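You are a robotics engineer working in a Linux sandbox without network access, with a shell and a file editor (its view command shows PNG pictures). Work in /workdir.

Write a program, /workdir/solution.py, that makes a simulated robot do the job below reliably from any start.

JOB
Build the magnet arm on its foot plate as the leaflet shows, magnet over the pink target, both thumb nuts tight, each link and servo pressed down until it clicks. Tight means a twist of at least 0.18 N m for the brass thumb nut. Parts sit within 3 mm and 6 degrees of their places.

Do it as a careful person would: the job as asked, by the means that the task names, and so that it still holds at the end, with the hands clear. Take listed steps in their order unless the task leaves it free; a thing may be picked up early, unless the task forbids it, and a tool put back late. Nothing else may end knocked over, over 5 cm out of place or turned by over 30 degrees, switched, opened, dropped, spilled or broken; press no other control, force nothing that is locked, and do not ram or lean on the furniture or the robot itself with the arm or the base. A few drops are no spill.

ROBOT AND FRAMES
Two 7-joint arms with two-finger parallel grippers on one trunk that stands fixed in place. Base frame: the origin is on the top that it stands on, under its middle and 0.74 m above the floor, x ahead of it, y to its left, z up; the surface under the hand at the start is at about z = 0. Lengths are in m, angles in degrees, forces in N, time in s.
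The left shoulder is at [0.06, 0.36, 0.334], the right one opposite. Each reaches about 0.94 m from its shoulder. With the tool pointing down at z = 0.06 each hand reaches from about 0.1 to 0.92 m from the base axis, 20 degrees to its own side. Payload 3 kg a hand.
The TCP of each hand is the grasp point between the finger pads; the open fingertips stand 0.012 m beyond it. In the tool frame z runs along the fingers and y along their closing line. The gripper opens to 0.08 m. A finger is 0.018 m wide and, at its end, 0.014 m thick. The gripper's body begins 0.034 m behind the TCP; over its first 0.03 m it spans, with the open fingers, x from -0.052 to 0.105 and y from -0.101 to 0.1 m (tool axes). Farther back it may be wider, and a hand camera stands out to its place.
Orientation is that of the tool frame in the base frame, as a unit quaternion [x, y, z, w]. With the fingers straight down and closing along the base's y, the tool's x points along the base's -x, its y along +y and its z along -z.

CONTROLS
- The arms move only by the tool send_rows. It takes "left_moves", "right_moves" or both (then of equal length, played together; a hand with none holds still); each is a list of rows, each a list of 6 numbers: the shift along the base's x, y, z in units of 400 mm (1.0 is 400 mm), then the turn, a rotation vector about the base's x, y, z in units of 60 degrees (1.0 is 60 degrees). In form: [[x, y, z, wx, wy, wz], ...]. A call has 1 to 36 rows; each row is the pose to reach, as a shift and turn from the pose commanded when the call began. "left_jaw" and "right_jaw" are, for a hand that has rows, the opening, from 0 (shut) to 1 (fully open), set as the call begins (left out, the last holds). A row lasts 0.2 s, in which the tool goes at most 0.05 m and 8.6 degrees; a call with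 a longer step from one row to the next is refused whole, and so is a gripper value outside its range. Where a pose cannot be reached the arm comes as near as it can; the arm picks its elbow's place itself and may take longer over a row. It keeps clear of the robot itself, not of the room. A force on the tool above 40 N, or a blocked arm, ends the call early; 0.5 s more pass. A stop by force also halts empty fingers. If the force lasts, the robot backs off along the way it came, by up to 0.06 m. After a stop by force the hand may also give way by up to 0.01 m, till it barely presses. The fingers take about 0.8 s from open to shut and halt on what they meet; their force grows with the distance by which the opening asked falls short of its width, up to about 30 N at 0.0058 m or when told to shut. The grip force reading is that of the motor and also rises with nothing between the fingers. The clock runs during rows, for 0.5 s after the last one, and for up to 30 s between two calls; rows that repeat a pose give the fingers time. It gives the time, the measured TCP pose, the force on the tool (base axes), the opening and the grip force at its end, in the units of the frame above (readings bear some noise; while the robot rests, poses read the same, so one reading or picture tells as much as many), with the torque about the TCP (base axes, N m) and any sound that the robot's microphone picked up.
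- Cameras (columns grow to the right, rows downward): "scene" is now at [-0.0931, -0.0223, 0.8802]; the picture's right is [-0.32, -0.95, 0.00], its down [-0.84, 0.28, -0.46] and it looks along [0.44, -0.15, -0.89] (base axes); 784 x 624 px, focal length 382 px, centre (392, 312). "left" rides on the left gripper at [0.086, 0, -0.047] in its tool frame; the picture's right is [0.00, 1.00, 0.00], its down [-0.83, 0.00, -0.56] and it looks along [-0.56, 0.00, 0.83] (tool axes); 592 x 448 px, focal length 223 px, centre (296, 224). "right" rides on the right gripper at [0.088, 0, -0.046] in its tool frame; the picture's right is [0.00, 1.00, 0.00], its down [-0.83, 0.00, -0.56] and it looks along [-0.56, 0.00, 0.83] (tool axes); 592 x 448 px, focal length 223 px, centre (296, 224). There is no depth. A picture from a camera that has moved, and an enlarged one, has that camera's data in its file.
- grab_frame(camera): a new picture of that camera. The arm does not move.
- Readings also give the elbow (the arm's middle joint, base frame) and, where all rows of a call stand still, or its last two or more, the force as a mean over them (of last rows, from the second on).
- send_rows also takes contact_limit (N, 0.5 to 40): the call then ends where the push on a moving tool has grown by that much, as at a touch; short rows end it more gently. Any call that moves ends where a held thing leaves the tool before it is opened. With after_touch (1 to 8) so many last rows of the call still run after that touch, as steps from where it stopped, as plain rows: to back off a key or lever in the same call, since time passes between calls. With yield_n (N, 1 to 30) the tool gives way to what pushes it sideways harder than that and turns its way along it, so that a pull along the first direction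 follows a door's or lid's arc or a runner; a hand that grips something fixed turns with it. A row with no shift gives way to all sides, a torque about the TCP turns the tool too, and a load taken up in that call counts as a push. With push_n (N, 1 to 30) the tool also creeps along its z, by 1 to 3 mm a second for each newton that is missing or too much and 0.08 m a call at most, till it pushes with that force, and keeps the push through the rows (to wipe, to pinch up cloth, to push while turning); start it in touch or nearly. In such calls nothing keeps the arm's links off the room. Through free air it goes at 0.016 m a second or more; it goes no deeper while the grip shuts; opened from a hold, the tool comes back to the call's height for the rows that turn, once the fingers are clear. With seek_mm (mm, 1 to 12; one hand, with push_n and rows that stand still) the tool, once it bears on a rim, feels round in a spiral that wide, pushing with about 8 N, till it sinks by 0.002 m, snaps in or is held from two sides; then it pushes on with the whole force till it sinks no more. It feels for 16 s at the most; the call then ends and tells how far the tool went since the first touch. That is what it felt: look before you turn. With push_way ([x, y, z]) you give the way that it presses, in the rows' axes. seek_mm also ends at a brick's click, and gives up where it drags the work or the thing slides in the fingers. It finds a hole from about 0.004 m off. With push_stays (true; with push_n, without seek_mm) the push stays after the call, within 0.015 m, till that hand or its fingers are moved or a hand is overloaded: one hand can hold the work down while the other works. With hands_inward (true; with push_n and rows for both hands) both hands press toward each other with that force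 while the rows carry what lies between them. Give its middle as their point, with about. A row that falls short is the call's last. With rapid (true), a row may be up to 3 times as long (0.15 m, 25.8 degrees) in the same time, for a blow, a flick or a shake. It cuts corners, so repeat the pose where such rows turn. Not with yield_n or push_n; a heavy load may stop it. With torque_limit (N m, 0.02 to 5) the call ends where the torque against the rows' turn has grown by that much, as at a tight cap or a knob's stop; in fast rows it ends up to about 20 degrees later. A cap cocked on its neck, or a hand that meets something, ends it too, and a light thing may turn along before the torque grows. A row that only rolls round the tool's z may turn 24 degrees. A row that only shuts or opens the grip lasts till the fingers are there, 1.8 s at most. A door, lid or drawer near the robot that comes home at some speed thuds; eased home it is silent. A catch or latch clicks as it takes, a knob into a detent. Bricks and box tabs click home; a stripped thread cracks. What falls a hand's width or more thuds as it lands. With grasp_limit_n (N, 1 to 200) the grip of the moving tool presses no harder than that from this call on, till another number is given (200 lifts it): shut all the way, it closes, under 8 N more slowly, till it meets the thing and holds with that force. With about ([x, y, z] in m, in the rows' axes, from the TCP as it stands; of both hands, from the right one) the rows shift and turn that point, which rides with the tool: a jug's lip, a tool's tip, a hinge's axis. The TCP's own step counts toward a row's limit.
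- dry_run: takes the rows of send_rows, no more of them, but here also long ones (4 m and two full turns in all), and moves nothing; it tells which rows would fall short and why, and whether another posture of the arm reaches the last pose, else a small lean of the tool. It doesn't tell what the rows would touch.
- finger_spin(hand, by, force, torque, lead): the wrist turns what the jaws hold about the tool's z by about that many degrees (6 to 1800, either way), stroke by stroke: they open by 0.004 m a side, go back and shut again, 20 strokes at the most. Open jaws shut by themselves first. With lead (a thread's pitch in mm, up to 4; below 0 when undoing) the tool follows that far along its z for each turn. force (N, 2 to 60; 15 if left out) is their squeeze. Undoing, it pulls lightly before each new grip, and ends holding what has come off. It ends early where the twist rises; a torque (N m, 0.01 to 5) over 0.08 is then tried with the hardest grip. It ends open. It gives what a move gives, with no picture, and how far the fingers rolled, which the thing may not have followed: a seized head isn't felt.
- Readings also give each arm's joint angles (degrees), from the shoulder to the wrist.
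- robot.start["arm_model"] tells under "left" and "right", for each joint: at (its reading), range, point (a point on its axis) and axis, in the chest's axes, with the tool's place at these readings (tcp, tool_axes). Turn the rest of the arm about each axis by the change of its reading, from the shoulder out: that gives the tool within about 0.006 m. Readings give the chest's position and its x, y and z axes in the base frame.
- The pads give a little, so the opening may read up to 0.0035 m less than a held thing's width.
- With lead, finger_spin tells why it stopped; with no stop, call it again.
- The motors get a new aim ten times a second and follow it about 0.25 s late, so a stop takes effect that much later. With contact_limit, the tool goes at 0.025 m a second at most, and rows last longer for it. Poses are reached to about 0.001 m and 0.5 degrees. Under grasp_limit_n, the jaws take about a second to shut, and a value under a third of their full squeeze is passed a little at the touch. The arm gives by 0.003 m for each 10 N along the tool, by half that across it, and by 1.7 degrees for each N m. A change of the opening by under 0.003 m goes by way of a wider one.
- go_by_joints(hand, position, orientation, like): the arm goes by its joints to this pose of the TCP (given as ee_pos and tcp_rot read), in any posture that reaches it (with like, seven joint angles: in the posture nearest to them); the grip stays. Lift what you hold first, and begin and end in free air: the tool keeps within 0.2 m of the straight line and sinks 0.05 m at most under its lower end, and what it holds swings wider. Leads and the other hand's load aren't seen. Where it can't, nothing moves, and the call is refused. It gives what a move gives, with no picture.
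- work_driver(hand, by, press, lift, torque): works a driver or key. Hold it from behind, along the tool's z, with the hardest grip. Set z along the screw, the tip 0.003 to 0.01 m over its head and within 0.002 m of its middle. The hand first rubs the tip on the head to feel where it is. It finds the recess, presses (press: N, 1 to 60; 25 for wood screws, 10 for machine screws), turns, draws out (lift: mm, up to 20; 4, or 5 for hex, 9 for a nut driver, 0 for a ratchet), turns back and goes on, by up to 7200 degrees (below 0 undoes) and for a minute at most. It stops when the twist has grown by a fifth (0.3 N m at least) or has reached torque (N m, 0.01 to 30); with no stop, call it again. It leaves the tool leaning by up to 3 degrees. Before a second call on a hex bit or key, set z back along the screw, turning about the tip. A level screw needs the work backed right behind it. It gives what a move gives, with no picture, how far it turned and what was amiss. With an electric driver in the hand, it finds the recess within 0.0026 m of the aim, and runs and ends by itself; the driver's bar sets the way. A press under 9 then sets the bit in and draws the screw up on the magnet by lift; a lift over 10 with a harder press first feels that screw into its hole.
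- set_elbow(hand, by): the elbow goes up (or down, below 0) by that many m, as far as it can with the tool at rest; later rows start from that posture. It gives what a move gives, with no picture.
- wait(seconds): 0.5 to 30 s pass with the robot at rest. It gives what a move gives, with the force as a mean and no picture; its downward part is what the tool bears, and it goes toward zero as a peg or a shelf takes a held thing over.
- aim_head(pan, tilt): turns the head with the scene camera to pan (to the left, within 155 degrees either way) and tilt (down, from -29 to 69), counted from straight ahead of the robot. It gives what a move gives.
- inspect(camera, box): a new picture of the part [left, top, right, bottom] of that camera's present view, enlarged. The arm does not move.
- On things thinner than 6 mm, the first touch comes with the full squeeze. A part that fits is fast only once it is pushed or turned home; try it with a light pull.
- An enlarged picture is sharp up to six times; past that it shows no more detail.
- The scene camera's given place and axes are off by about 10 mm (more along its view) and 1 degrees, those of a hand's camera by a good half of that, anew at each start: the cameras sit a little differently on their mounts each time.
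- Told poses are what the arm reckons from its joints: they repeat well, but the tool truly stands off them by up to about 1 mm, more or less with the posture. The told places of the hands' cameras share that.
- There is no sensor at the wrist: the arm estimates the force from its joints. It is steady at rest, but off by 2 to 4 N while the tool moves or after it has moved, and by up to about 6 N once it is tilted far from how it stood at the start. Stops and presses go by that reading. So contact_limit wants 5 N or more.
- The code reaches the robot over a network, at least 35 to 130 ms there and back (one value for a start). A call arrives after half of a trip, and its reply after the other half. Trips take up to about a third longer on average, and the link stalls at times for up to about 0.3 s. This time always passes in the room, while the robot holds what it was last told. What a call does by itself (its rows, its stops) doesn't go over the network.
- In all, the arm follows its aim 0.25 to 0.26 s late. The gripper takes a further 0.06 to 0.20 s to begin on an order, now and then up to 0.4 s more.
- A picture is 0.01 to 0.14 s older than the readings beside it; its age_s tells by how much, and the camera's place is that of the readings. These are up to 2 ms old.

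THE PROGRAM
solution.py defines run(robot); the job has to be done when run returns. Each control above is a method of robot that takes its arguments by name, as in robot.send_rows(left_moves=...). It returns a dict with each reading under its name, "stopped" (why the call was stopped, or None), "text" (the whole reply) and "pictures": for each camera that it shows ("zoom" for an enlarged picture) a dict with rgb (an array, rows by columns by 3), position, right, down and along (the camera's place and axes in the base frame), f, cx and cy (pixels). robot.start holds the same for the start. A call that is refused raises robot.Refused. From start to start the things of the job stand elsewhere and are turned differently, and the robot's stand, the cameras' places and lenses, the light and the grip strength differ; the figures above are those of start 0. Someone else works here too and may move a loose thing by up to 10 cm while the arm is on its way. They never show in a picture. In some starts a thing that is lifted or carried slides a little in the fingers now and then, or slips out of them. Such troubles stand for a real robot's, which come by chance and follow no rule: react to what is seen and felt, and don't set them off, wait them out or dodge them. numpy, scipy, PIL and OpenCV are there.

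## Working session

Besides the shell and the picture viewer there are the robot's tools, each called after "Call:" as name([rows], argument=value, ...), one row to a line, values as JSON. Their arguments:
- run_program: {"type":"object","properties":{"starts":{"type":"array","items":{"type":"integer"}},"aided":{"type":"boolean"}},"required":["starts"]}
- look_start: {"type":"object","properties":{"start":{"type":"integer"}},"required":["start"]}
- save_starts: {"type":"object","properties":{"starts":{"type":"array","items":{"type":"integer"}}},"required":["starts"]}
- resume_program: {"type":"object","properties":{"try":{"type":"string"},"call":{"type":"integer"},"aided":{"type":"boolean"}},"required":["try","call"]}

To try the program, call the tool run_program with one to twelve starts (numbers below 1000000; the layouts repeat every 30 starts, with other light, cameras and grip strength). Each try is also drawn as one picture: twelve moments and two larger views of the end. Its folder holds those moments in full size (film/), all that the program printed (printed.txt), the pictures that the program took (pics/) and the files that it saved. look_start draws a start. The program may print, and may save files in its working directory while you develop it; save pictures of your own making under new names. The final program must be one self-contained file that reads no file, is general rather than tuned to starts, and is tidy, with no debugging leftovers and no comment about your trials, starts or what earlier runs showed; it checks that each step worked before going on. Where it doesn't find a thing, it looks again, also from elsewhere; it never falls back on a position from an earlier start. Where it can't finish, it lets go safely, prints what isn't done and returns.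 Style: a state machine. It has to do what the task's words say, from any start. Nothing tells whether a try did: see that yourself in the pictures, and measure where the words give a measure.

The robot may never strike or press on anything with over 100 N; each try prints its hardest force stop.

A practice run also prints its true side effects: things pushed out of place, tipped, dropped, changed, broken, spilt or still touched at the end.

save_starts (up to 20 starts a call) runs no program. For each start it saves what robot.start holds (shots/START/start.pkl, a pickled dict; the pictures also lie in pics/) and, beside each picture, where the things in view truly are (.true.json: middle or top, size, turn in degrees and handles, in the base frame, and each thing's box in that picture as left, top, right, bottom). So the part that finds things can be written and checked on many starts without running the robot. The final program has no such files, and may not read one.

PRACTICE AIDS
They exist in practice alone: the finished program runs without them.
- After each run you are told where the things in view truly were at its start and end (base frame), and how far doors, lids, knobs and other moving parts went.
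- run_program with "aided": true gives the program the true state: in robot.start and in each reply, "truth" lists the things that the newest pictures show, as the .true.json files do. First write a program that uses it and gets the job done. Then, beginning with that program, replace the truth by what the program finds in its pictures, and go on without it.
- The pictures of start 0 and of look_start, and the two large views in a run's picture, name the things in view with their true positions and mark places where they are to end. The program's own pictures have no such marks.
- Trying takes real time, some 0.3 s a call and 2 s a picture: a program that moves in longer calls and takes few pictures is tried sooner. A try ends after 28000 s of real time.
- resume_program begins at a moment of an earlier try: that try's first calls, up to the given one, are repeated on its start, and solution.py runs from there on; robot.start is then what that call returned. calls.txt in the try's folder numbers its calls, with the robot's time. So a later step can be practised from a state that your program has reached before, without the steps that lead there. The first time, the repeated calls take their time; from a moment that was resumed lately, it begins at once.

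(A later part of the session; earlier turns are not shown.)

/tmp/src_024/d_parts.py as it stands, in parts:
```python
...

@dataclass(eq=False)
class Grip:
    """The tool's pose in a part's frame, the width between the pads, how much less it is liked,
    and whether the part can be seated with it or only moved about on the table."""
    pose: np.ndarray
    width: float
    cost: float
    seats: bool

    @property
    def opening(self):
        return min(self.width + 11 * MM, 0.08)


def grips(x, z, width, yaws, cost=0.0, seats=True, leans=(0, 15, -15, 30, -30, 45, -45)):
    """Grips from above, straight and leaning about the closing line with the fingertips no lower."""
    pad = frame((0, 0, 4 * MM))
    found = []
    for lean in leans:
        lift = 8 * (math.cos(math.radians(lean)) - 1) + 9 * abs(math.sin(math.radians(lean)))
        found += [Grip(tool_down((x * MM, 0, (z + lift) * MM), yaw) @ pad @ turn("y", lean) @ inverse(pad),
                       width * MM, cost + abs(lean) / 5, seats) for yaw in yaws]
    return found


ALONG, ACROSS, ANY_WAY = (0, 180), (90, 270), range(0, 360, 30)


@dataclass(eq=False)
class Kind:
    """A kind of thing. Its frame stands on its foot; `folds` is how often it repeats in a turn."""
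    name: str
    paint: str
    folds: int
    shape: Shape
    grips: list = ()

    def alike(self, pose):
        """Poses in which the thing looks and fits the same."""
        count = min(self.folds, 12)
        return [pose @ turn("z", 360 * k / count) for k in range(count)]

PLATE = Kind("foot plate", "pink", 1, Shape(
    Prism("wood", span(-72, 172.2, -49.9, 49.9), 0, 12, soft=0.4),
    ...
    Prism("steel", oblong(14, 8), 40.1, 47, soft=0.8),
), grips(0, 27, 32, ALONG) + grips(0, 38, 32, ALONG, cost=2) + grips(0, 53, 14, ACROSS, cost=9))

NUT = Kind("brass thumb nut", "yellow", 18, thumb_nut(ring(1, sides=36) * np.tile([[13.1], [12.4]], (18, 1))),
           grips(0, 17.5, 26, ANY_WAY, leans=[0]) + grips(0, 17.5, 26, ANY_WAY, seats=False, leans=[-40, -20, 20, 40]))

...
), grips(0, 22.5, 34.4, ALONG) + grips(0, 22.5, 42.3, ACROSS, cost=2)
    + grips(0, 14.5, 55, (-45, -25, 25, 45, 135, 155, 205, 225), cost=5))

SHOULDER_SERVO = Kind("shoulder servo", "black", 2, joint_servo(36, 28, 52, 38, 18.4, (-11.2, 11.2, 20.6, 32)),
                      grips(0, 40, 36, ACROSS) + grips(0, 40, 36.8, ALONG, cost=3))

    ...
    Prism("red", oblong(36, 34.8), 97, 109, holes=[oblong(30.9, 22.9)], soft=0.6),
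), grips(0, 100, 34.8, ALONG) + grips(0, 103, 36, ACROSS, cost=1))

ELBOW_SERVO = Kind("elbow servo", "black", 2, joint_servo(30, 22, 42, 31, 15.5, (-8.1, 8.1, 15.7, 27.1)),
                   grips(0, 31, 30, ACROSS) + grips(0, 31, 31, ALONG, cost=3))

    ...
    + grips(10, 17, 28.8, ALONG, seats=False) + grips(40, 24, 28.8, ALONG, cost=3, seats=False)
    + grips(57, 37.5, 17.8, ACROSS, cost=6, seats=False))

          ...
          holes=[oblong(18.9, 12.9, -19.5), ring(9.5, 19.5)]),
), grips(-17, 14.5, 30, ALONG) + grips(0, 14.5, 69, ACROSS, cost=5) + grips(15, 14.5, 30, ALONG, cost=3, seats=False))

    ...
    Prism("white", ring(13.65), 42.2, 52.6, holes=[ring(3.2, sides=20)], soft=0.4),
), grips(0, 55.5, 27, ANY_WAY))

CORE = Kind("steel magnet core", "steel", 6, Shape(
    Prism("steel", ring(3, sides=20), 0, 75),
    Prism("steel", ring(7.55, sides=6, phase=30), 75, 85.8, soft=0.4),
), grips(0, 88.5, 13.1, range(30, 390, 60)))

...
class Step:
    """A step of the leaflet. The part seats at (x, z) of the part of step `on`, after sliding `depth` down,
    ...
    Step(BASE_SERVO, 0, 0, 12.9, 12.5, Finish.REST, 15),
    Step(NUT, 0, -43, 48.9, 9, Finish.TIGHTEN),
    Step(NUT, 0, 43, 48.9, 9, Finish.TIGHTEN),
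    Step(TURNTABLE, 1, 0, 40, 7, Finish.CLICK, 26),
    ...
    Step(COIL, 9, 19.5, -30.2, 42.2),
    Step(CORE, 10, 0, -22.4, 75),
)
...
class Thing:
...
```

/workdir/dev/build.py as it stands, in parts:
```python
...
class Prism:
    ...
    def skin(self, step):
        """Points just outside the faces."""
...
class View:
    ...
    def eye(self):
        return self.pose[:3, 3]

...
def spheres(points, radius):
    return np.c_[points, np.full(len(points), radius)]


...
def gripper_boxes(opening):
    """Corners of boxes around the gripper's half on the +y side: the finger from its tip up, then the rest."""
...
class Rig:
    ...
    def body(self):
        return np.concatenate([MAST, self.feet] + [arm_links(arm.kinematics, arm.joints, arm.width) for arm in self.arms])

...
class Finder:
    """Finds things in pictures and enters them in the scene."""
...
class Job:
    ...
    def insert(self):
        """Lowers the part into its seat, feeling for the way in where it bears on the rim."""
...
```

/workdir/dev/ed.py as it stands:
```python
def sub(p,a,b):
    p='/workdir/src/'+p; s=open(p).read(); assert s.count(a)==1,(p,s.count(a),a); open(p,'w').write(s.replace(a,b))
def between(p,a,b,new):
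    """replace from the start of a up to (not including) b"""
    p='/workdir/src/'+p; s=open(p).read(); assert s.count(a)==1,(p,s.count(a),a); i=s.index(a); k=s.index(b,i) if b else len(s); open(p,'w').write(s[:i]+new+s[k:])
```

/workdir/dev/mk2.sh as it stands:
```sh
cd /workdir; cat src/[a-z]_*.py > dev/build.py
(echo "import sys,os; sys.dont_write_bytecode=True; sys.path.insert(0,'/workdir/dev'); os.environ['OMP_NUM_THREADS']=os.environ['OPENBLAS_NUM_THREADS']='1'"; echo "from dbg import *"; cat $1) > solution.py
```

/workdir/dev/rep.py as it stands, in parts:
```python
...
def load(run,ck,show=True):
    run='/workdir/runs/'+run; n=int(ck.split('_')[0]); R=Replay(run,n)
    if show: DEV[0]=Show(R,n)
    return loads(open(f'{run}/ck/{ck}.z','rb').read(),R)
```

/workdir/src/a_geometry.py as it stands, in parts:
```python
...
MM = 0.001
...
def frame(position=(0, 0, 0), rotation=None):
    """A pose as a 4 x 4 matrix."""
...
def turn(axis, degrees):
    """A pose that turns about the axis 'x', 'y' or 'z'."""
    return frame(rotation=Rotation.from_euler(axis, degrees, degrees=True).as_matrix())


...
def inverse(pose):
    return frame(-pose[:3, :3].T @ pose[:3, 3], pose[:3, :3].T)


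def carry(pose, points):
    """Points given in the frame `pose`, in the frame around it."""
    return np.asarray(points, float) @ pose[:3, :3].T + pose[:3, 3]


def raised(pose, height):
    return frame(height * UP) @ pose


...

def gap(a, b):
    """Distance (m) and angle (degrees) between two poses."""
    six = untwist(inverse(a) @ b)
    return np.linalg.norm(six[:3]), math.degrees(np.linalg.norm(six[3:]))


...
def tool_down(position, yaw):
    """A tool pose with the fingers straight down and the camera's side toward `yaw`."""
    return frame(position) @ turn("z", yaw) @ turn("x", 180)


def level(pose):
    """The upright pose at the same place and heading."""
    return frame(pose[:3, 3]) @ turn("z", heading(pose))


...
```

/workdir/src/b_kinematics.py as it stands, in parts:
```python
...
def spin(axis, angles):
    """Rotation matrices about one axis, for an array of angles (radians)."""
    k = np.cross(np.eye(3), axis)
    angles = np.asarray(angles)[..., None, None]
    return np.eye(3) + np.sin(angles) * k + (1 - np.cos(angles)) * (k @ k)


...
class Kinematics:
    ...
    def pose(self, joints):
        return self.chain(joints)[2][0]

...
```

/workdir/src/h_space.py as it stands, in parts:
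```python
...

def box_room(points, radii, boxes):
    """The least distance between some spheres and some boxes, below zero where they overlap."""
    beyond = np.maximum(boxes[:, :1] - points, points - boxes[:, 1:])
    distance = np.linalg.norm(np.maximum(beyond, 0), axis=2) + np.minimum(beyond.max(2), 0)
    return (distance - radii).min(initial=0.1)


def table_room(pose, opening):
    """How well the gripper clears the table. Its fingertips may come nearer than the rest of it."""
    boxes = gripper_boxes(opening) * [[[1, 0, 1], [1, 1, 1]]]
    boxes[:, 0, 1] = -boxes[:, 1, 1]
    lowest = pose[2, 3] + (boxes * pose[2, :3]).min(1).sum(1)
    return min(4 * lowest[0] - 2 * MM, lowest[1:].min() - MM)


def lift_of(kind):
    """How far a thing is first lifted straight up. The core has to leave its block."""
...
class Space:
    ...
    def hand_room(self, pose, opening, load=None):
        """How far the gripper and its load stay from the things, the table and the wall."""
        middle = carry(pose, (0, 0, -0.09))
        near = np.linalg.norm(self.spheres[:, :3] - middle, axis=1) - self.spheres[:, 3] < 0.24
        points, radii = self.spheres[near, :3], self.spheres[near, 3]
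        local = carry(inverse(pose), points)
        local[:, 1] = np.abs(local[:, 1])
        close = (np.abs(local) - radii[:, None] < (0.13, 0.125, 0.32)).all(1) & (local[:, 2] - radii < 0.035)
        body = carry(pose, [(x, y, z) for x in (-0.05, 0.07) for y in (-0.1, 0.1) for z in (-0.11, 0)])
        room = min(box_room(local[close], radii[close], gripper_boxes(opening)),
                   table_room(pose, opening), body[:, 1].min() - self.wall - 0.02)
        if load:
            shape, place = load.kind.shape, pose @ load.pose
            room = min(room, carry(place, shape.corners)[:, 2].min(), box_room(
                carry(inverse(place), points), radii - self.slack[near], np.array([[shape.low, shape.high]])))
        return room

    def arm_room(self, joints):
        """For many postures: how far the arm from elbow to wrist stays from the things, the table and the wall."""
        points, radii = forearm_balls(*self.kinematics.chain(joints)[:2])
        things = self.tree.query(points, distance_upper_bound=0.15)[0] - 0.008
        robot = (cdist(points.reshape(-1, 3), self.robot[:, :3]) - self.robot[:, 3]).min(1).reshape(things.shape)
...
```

```bash
cd /workdir; cat > /tmp/e.py <<'E'
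import sys; sys.path.insert(0,'/workdir/dev')
from ed import *
sub('b_kinematics.py','''    k = np.cross(np.eye(3), axis)
''','''    x, y, z = axis
    k = np.array([(0, -z, y), (z, 0, -x), (-y, x, 0)])
''')
sub('a_geometry.py','''def gap(a, b):''','''def tilt(pose):
    """Angle between a pose's z axis and the vertical, in degrees."""
    return math.degrees(math.acos(min(1.0, max(-1.0, pose[2, 2]))))


def gap(a, b):''')
# ---- grips and kinds
between('d_parts.py','@dataclass(eq=False)\nclass Grip:','PLATE = Kind(','''@dataclass(eq=False)
class Grip:
    """The tool's pose in a part's frame, the width between the pads, how much less it is liked,
    and whether the part can be seated with it or only moved about on the table."""
    pose: np.ndarray
    width: float
    cost: float
    seats: bool

    @property
    def opening(self):
        return min(self.width + 11 * MM, 0.08)


PAD = frame((0, 0, 4 * MM))


def grips(x, z, width, yaws, cost=0.0, seats=True, leans=(0, 15, -15, 30, -30, 45, -45)):
    """Grips from above, straight and leaning about the closing line with the fingertips no lower."""
    found = []
    for lean in leans:
        lift = 8 * (math.cos(math.radians(lean)) - 1) + 9 * abs(math.sin(math.radians(lean)))
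        found += [Grip(tool_down((x * MM, 0, (z + lift) * MM), yaw) @ PAD @ turn("y", lean) @ inverse(PAD),
                       width * MM, cost, seats) for yaw in yaws]
    return found


def pinches(x, z, width, yaws, cost=0.0, seats=True):
    """Grips from all round a closing line, with that line in the middle of the pads or nearer their ends."""
    return [Grip(tool_down((x * MM, 0, z * MM), yaw) @ turn("y", lean) @ frame(-PAD[:3, 3] - (aside * MM, 0, back * MM)),
                 width * MM, cost + abs(aside) / 3 + back / 2, seats)
            for yaw, lean, (aside, back) in product(yaws, range(0, 360, 15), ((0, 0), (0, 4), (4, 4), (-4, 4)))]


ALONG, ACROSS, ANY_WAY = (0, 180), (90, 270), range(0, 360, 30)


@dataclass(eq=False)
class Kind:
    """A kind of thing. Its frame stands on its foot; `folds` is how often it repeats in a turn.
    `grips` are for when it stands, `pinch_lines` for when it has fallen over."""
    name: str
    paint: str
    folds: int
    shape: Shape
    grips: list = ()
    pinch_lines: list = ()

    @property
    def round(self):
        return self.folds > 4

    def alike(self, pose):
        """Poses in which the thing looks and fits the same."""
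        count = min(self.folds, 12)
        return [pose @ turn("z", 360 * k / count) for k in range(count)]

    @cached_property
    def pinches(self):
        """The grips from all round that keep the gripper clear of the thing itself."""
        return [grip for line in self.pinch_lines for grip in pinches(*line)
                if gripper_room(grip.pose, grip.width + 3 * MM, spheres(self.shape.cloud, 0)) > 0.5 * MM]

    @cached_property
    def rests(self):
        """The ways in which the thing can lie on the table, the least tilted first."""
        centre, faces = self.shape.skin.mean(0), ConvexHull(self.shape.corners).equations
        heights, found = -(faces[:, :3] @ centre + faces[:, 3]), []
        for face, height in sorted(zip(faces, heights), key=lambda pair: pair[1]):
            stable = (faces[:, :3] @ (centre + height * face[:3]) + faces[:, 3]).max() < 0.3 * MM
            slope, yaw = math.degrees(math.acos(np.clip(-face[2], -1, 1))), math.degrees(math.atan2(face[1], face[0]))
            rest = raised(turn("y", slope) @ turn("z", 0 if self.round or abs(face[2]) > 0.999 else -yaw), -face[3])
            if stable and height < 8 * self.shape.high[1] and all(
                    pose[2, :3] @ rest[2, :3] < 0.97 for other in found for pose in self.alike(other)):
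                found.append(rest)
        return sorted(found, key=tilt)

    @cached_property
    def twins(self):
        """The turns about its middle after which the thing takes about the same room."""
        size, found = self.shape.high - self.shape.low, []
        for rotation in sorted(Rotation.create_group("O").as_matrix(), key=lambda matrix: -matrix.trace()):
            twin = frame(self.shape.middle - rotation @ self.shape.middle, rotation)
            if np.abs(np.abs(rotation) @ size - size).max() < 9 * MM and all(
                    gap(pose, twin)[1] > 35 for other in found for pose in self.alike(other)):
                found.append(twin)
        return found


''')
sub('d_parts.py','''grips(0, 53, 14, ACROSS, cost=9))''','''grips(0, 53, 14, ACROSS, cost=9),
    [(0, 26, 32, ALONG), (0, 12, 32, ALONG, 2), (0, 14, 46, ACROSS, 2)])''')
sub('d_parts.py','''seats=False, leans=[-40, -20, 20, 40]))''','''seats=False, leans=[-40, -20, 20, 40]),
           [(0, 10.5, 26, ALONG, 0, False)])''')
sub('d_parts.py','''155, 205, 225), cost=5))''','''155, 205, 225), cost=5),
    [(0, 5.5, 55, ANY_WAY)])''')
sub('d_parts.py','''grips(0, 40, 36.8, ALONG, cost=3))''','''grips(0, 40, 36.8, ALONG, cost=3),
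                      [(0, 36, 36, ACROSS), (0, 16, 36, ACROSS, 2), (0, 38, 36.8, ALONG, 2), (0, 14, 28, ALONG, 2)])''')
sub('d_parts.py','''grips(0, 103, 36, ACROSS, cost=1))''','''grips(0, 103, 36, ACROSS, cost=1),
    [(0, 98, 34.8, ALONG), (0, 62, 34.8, ALONG), (0, 101, 36, ACROSS), (0, 28, 34.8, ALONG, 2, False),
     (0, 62, 36, ACROSS, 4, False), (0, 28, 36, ACROSS, 5, False)])''')
sub('d_parts.py','''grips(0, 31, 31, ALONG, cost=3))''','''grips(0, 31, 31, ALONG, cost=3),
                   [(0, 29, 30, ACROSS), (0, 14, 30, ACROSS, 2), (0, 31, 31, ALONG, 2), (0, 11, 22, ALONG, 2)])''')
sub('d_parts.py','''grips(57, 37.5, 17.8, ACROSS, cost=6, seats=False))''','''grips(57, 37.5, 17.8, ACROSS, cost=6, seats=False),
    [(-20, 14, 28.8, ALONG), (-60, 14, 28.8, ALONG, 3), (15, 14, 28.8, ALONG, 0, False),
     (55, 14, 28.8, ALONG, 3, False), (57, 32, 17.8, ACROSS, 3, False), (57, 36, 17.8, ACROSS, 5, False)])''')
sub('d_parts.py','''grips(15, 14.5, 30, ALONG, cost=3, seats=False))''','''grips(15, 14.5, 30, ALONG, cost=3, seats=False),
    [(-17, 7, 30, ALONG), (15, 7, 30, ALONG, 1, False), (0, 7, 69, ACROSS, 2)])''')
sub('d_parts.py','''), grips(0, 55.5, 27, ANY_WAY))''','''), grips(0, 55.5, 27, ANY_WAY), [(0, 48.5, 27, ALONG), (0, 22, 17.7, ALONG, 1, False)])''')
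sub('d_parts.py','''), grips(0, 88.5, 13.1, range(30, 390, 60)))''','''), grips(0, 88.5, 13.1, range(30, 390, 60)), [(0, 81.5, 14, ALONG), (0, 55, 6, ALONG, 4, False)])''')
sub('d_parts.py','Step(NUT, 0, -43, 48.9, 9,','Step(NUT, 0, -43, 48.9, 10.2,')
sub('d_parts.py','Step(NUT, 0, 43, 48.9, 9,','Step(NUT, 0, 43, 48.9, 10.2,')
sub('d_parts.py','Step(CORE, 10, 0, -22.4, 75)','Step(CORE, 10, 0, -21.8, 75)')
between('d_parts.py','''    @property
    def upright(self):''',None,'''    @property
    def upright(self):
        return tilt(self.pose) < 8

    @property
    def grips(self):
        return self.kind.grips if self.upright else self.kind.pinches

    def lay(self, pose):
        """Takes a measured pose. A round thing that has fallen over is reckoned with its y axis level."""
        self.pose = pose
        if self.kind.round and 8 <= tilt(pose) <= 172:
            self.pose = pose @ turn("z", math.degrees(math.atan2(-pose[2, 1], -pose[2, 0])))

    def spins(self):
        """The thing in the poses that its grips may be taken from."""
        if self.kind.round and tilt(self.pose) > 172:
            return [Thing(self.kind, pose) for pose in self.kind.alike(self.pose)[:6]]
        return [self]


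''')
between('h_space.py','def box_room(','def table_room(','''def box_room(points, radii, boxes):
    """The least distance between some spheres and some boxes, below zero where they overlap."""
    beyond = np.maximum(boxes[:, :1] - points, points - boxes[:, 1:])
    distance = np.linalg.norm(np.maximum(beyond, 0), axis=2) + np.minimum(beyond.max(2), 0)
    return (distance - radii).min(initial=0.1)


def gripper_room(pose, opening, balls):
    """The least distance between the gripper and some spheres."""
    local, radii = carry(inverse(pose), balls[:, :3]), balls[:, 3]
    local[:, 1] = np.abs(local[:, 1])
    close = (np.abs(local) - radii[:, None] < (0.13, 0.125, 0.32)).all(1) & (local[:, 2] - radii < 0.035)
    return box_room(local[close], radii[close], gripper_boxes(opening))


''')
between('h_space.py','''        middle = carry(pose, (0, 0, -0.09))''','''        return room

    def arm_room''','''        body = carry(pose, [(x, y, z) for x in (-0.05, 0.07) for y in (-0.1, 0.1) for z in (-0.11, 0)])
        room = min(table_room(pose, opening), body[:, 1].min() - self.wall - 0.02)
        if room < self.least:
            return room
        apart = self.spheres[:, :3] - carry(pose, (0, 0, -0.09))
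        near = np.einsum("ij,ij->i", apart, apart) < (0.24 + self.spheres[:, 3]) ** 2
        balls = self.spheres[near]
        room = min(room, gripper_room(pose, opening, balls))
        if load:
            shape, place = load.kind.shape, pose @ load.pose
            room = min(room, carry(place, shape.corners)[:, 2].min(), box_room(
                carry(inverse(place), balls[:, :3]), balls[:, 3] - self.slack[near], np.array([[shape.low, shape.high]])))
''')
E
python /tmp/e.py; cd dev; sh mk.sh; export OMP_NUM_THREADS=1 OPENBLAS_NUM_THREADS=1; cat > q5.py <<'E'
from dbg import *
for k in Finder.ORDER:
    t=time.time(); P=k.pinches; R=k.rests
    print(k.name,len(P),'twins',len(k.twins),'rests',[(round(tilt(r)),round(math.degrees(math.atan2(-r[2,1],-r[2,0]))),round(carry(r,k.shape.corners)[:,2].min()*1000,1)) for r in R],f'{time.time()-t:.1f}s')
    ok=lambda r,g:(r@g.pose)[2,2]<-.55 and table_room(r@g.pose,g.opening)>.5*MM
    V=[[np.array([ok(v,g) for g in P]) for v in k.alike(r)] for r in R]
    print('    ',[[int(max((V[i][0]&v).sum() for v in V[m])) for m in range(len(R))] for i in range(len(R))][:9])
E
python -B q5.py | sed 's/np.float64//g' | cut -c1-330
```

```text
yellow link 587 twins 8 rests [(0, -180, (0.0)), (90, 90, (-0.0)), (90, -90, (-0.0)), (90, 0, (0.0)), (90, -180, (0.0)), (126, 90, (-0.0)), (126, -90, (-0.0)), (174, 180, (-0.0))] 0.4s
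     [[246, 1, 1, 8, 4, 0, 0, 0], [1, 40, 0, 0, 0, 0, 0, 0], [1, 0, 40, 0, 0, 0, 0, 0], [8, 0, 0, 68, 0, 0, 0, 4], [4, 0, 0, 0, 60, 0, 0, 10], [0, 0, 0, 0, 0, 0, 0, 0], [0, 0, 0, 0, 0, 0, 0, 0], [0, 0, 0, 4, 10, 0, 0, 146]]
red link 666 twins 4 rests [(0, -180, (0.0)), (90, 90, (-0.0)), (90, -180, (-0.0)), (180, 0, (0.0))] 0.7s
     [[120, 5, 5, 0], [5, 118, 0, 4], [5, 0, 117, 4], [0, 4, 4, 112]]
blue magnet bracket 500 twins 4 rests [(0, -180, (0.0)), (90, 90, (-0.0)), (90, -90, (-0.0)), (90, 0, (0.0)), (90, 180, (0.0)), (180, 0, (-0.0))] 0.2s
     [[60, 0, 0, 1, 1, 0], [0, 48, 0, 0, 0, 0], [0, 0, 48, 0, 0, 0], [1, 0, 0, 66, 0, 0], [1, 0, 0, 0, 66, 0], [0, 0, 0, 0, 0, 18]]
base servo 376 twins 2 rests [(0, -180, (0.0)), (48, -180, (-0.0)), (90, 90, (-0.0)), (143, 90, (0.0)), (180, 0, (0.0))] 0.2s
     [[82, 42, 0, 0, 0], [42, 47, 0, 0, 0], [0, 0, 36, 24, 0], [0, 0, 24, 62, 38], [0, 0, 0, 38, 144]]
shoulder servo 670 twins 4 rests [(0, -180, (0.0)), (82, 90, (-0.0)), (90, 0, (0.0)), (180, 0, (0.0))] 0.2s
     [[142, 8, 1, 0], [8, 95, 0, 1], [1, 0, 90, 1], [0, 1, 1, 164]]
elbow servo 688 twins 4 rests [(0, -180, (0.0)), (79, 90, (-0.0)), (90, 0, (0.0)), (90, 61, (0.0)), (90, -61, (0.0)), (138, 90, (-0.0)), (180, 0, (0.0))] 0.2s
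     [[144, 9, 0, 0, 0, 0, 0], [9, 92, 0, 0, 0, 34, 0], [0, 0, 80, 0, 0, 0, 0], [0, 0, 0, 0, 0, 0, 0], [0, 0, 0, 0, 0, 0, 0], [0, 34, 0, 0, 0, 95, 48], [0, 0, 0, 0, 0, 48, 184]]
grey turntable 1152 twins 4 rests [(0, -180, (0.0)), (90, 94, (-0.0)), (90, -104, (-0.0)), (90, -140, (-0.0)), (90, 4, (0.0)), (90, -41, (0.0)), (96, 158, (0.0)), (96, 22, (-0.0)), (98, 122, (-0.0)), (98, 59, (-0.0)), (118, 180, (-0.0)), (180, 0, (-0.0))] 0.5s
     [[36, 0, 0, 0, 0, 0, 0, 0, 0, 0, 0, 0], [0, 66, 48, 0, 0, 18, 0, 0, 18, 0, 0, 0], [0, 48, 96, 40, 0, 0, 0, 0, 0, 46, 0, 0], [0, 0, 40, 88, 18, 0, 0, 48, 0, 45, 6, 0], [0, 0, 0, 18, 66, 0, 34, 52, 0, 6, 34, 0], [0, 18, 0, 0, 0, 88, 48, 0, 45, 0, 6, 0], [0, 0, 0, 0, 34, 48, 89, 35, 6, 0, 34, 7], [0, 0, 0, 48, 52, 0, 35, 89, 0
red magnet coil 284 twins 2 rests [(0, -180, (0.0)), (83, 0, (-0.1)), (180, 0, (0.0))] 0.1s
     [[58, 6, 0], [6, 77, 0], [0, 0, 48]]
brass thumb nut 192 twins 2 rests [(0, -180, (0.0)), (38, 0, (-0.1)), (90, 0, (-0.2)), (180, 0, (0.0))] 0.1s
     [[32, 17, 0, 0], [17, 42, 17, 0], [0, 17, 48, 0], [0, 0, 0, 6]]
steel magnet core 240 twins 2 rests [(0, -180, (0.0)), (87, 0, (-0.0)), (180, 0, (0.0))] 0.1s
     [[60, 0, 0], [0, 21, 0], [0, 0, 16]]
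```

```bash
cd /workdir; wc -l src/*; cat dev/mk.sh dev/mk2.sh; cat dev/r1.py; cat src/a_geometry.py src/b_*.py
```

```text
   108 src/a_geometry.py
   103 src/b_kinematics.py
   181 src/c_shapes.py
   270 src/d_parts.py
   169 src/e_fitting.py
    64 src/f_body.py
   193 src/g_rig.py
   230 src/h_space.py
   162 src/i_finding.py
   174 src/j_scene.py
   147 src/k_planner.py
   452 src/l_job.py
  2253 total
cd /workdir; cat src/[a-z]_*.py > dev/build.py
cd /workdir; cat src/[a-z]_*.py > dev/build.py
(echo "import sys,os; sys.dont_write_bytecode=True; sys.path.insert(0,'/workdir/dev'); os.environ['OMP_NUM_THREADS']=os.environ['OPENBLAS_NUM_THREADS']='1'"; echo "from dbg import *"; cat $1) > solution.py
def run(robot): drive(robot,stop=lambda job,state: job.troubles.total()>3)
import math
from collections import Counter
from contextlib import suppress
from dataclasses import dataclass, field, replace
from enum import Enum, auto
from functools import cached_property, partial
from itertools import islice, product

import cv2
import numpy as np
from scipy.ndimage import correlate1d
from scipy.optimize import least_squares
from scipy.spatial import ConvexHull, cKDTree
from scipy.spatial.distance import cdist
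from scipy.spatial.transform import Rotation

MM = 0.001
UP = np.array([0.0, 0.0, 1.0])
SIDES = {"left": 1, "right": -1}
class Debug:  #D
    def __getattr__(self, name): return lambda *a, **k: None  #D
DEV = [Debug()]  #D


# ---------------------------------------------------------------- rigid motions

def frame(position=(0, 0, 0), rotation=None):
    """A pose as a 4 x 4 matrix."""
    pose = np.eye(4)
    pose[:3, 3] = position
    if rotation is not None:
        pose[:3, :3] = rotation
    return pose


def turn(axis, degrees):
    """A pose that turns about the axis 'x', 'y' or 'z'."""
    return frame(rotation=Rotation.from_euler(axis, degrees, degrees=True).as_matrix())


def twist(six):
    """The pose for a shift and a rotation vector."""
    return frame(six[:3], Rotation.from_rotvec(six[3:]).as_matrix())


def untwist(pose):
    return np.r_[pose[:3, 3], Rotation.from_matrix(pose[:3, :3]).as_rotvec()]


def inverse(pose):
    return frame(-pose[:3, :3].T @ pose[:3, 3], pose[:3, :3].T)


def carry(pose, points):
    """Points given in the frame `pose`, in the frame around it."""
    return np.asarray(points, float) @ pose[:3, :3].T + pose[:3, 3]


def raised(pose, height):
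    return frame(height * UP) @ pose


def backed(pose, distance):
    """A tool pose drawn back along its fingers."""
    return pose @ frame(-distance * UP)


def heading(pose):
    """Direction of a pose's x axis on the table, in degrees."""
    return math.degrees(math.atan2(pose[1, 0], pose[0, 0]))


def tilt(pose):
    """Angle between a pose's z axis and the vertical, in degrees."""
    return math.degrees(math.acos(min(1.0, max(-1.0, pose[2, 2]))))


def gap(a, b):
    """Distance (m) and angle (degrees) between two poses."""
    six = untwist(inverse(a) @ b)
    return np.linalg.norm(six[:3]), math.degrees(np.linalg.norm(six[3:]))


def unit(vectors):
    vectors = np.asarray(vectors, float)
    return vectors / np.maximum(np.linalg.norm(vectors, axis=-1, keepdims=True), 1e-12)


def dot(a, b):
    return np.sum(a * b, axis=-1)


def tool_down(position, yaw):
    """A tool pose with the fingers straight down and the camera's side toward `yaw`."""
    return frame(position) @ turn("z", yaw) @ turn("x", 180)


def level(pose):
    """The upright pose at the same place and heading."""
    return frame(pose[:3, 3]) @ turn("z", heading(pose))


def thinned(points, spacing):
    """The numbers of the first points in each cell of a grid."""
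    cells = np.floor(points / spacing).astype(np.int64) @ 4099 ** np.arange(points.shape[1])
    return np.unique(cells, return_index=True)[1]


# ---------------------------------------------------------------- kinematics

def spin(axis, angles):
    """Rotation matrices about one axis, for an array of angles (radians)."""
    x, y, z = axis
    k = np.array([(0, -z, y), (z, 0, -x), (-y, x, 0)])
    angles = np.asarray(angles)[..., None, None]
    return np.eye(3) + np.sin(angles) * k + (1 - np.cos(angles)) * (k @ k)


def rotate(matrices, vectors):
    return (matrices @ vectors[..., None])[..., 0]


def angle_about(axis, a, b):
    """The turn about `axis` that takes direction a to direction b."""
    return np.arctan2(dot(np.cross(a, b), axis), dot(a, b) - dot(a, axis) * dot(b, axis))


def two_angles(first, second, a, b, branch):
    """Turns about two square axes with spin(first) spin(second) a = b; nan where none exist."""
    along_first, along_second = dot(b, first), dot(a, second)
    with np.errstate(invalid="ignore"):
        across = branch * np.sqrt(dot(a, a) - along_first ** 2 - along_second ** 2)
    between = (along_first[..., None] * first + along_second[..., None] * second
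               + across[..., None] * np.cross(first, second))
    return angle_about(first, between, b), angle_about(second, a, between)


class Kinematics:
    """One arm's joints, from the model that the robot reports. Angles are in degrees."""

    def __init__(self, model, chest):
        self.zero = np.array(model["at"])
        self.low, self.high = np.array(model["range"]).T
        self.point = carry(chest, model["point"])
        self.axis = unit(np.array(model["axis"]) @ chest[:3, :3].T)
        self.tool = chest @ frame(model["tcp"], np.array(model["tool_axes"]).T)
        self.shoulder = self.point[0]

    def chain(self, joints):
        """For postures (n x 7): the joints' places and axes (n x 7 x 3), and the tool poses (n x 4 x 4)."""
        angles = np.radians(np.atleast_2d(joints) - self.zero)
        moved = np.tile(np.eye(4), (len(angles), 1, 1))
        places, axes = [], []
        for k in range(7):
            places.append(moved[:, :3, :3] @ self.point[k] + moved[:, :3, 3])
            axes.append(moved[:, :3, :3] @ self.axis[k])
            step = np.tile(np.eye(4), (len(angles), 1, 1))
            step[:, :3, :3] = spin(self.axis[k], angles[:, k])
            step[:, :3, 3] = self.point[k] - step[:, :3, :3] @ self.point[k]
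            moved = moved @ step
        return np.stack(places, 1), np.stack(axes, 1), moved @ self.tool

    def pose(self, joints):
        return self.chain(joints)[2][0]

    def glide(self, joints, pose):
        """The postures that the least joint motion leads to when the tool goes straight to a pose,
        and which of them get there."""
        joints = np.atleast_2d(joints)
        for steps_left in (3, 2, 1, 1, 1):
            places, axes, tools = self.chain(joints)
            slopes = np.concatenate([np.cross(axes, tools[:, None, :3, 3] - places), axes], 2)
            turns = Rotation.from_matrix(pose[:3, :3] @ tools[:, :3, :3].transpose(0, 2, 1)).as_rotvec()
            error = np.c_[pose[:3, 3] - tools[:, :3, 3], turns]
            normal = slopes.transpose(0, 2, 1) @ slopes + 1e-5 * np.eye(6)
            joints = joints + np.degrees(slopes @ np.linalg.solve(normal, error[..., None]))[..., 0] / steps_left
        return joints, np.linalg.norm(error, axis=1) < 0.003

    def postures(self, pose):
        """Postures within the joints' ranges that reach a pose, sampled along the last joint."""
        axis, shoulder, elbow, wrist = self.axis, self.shoulder, self.point[3], self.point[4]
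        whole = pose @ inverse(self.tool)
        a7 = np.radians(np.arange(self.low[6] + 1, self.high[6], 2.0) - self.zero[6])
        back7 = spin(axis[6], -a7)
        reach = carry(whole, rotate(back7, wrist - self.point[6]) + self.point[6]) - shoulder
        upper, fore = shoulder - elbow, wrist - elbow
        cosine = (dot(upper, upper) + dot(fore, fore) - dot(reach, reach)) / (
            2 * np.linalg.norm(upper) * np.linalg.norm(fore))
        straight = angle_about(axis[3], fore, upper)
        with np.errstate(invalid="ignore"):
            a4 = straight - np.sign(straight) * np.arccos(cosine)
        turn4 = spin(axis[3], a4)
        before = rotate(turn4.transpose(0, 2, 1), upper) + elbow - wrist
        unturned = whole[:3, :3] @ back7
        after = rotate(unturned.transpose(0, 2, 1), -reach)
        found = []
        for wrist_branch in (1, -1):
            a5, a6 = two_angles(axis[4], axis[5], after, before, wrist_branch)
            ball = unturned @ (turn4 @ spin(axis[4], a5) @ spin(axis[5], a6)).transpose(0, 2, 1)
            for shoulder_branch in (1, -1):
                third = np.broadcast_to(axis[2], reach.shape)
                a1, a2 = two_angles(axis[0], axis[1], third, ball @ axis[2], shoulder_branch)
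                rest = (spin(axis[0], a1) @ spin(axis[1], a2)).transpose(0, 2, 1) @ ball
                a3 = angle_about(axis[2], axis[1], rest @ axis[1])
                found.append(np.stack([a1, a2, a3, a4, a5, a6, a7], 1))
        joints = np.degrees(np.concatenate(found)) + self.zero
        joints = joints[np.isfinite(joints).all(1)]
        joints = (joints - self.low) % 360 + self.low
        return joints[(joints < self.high).all(1)]
```

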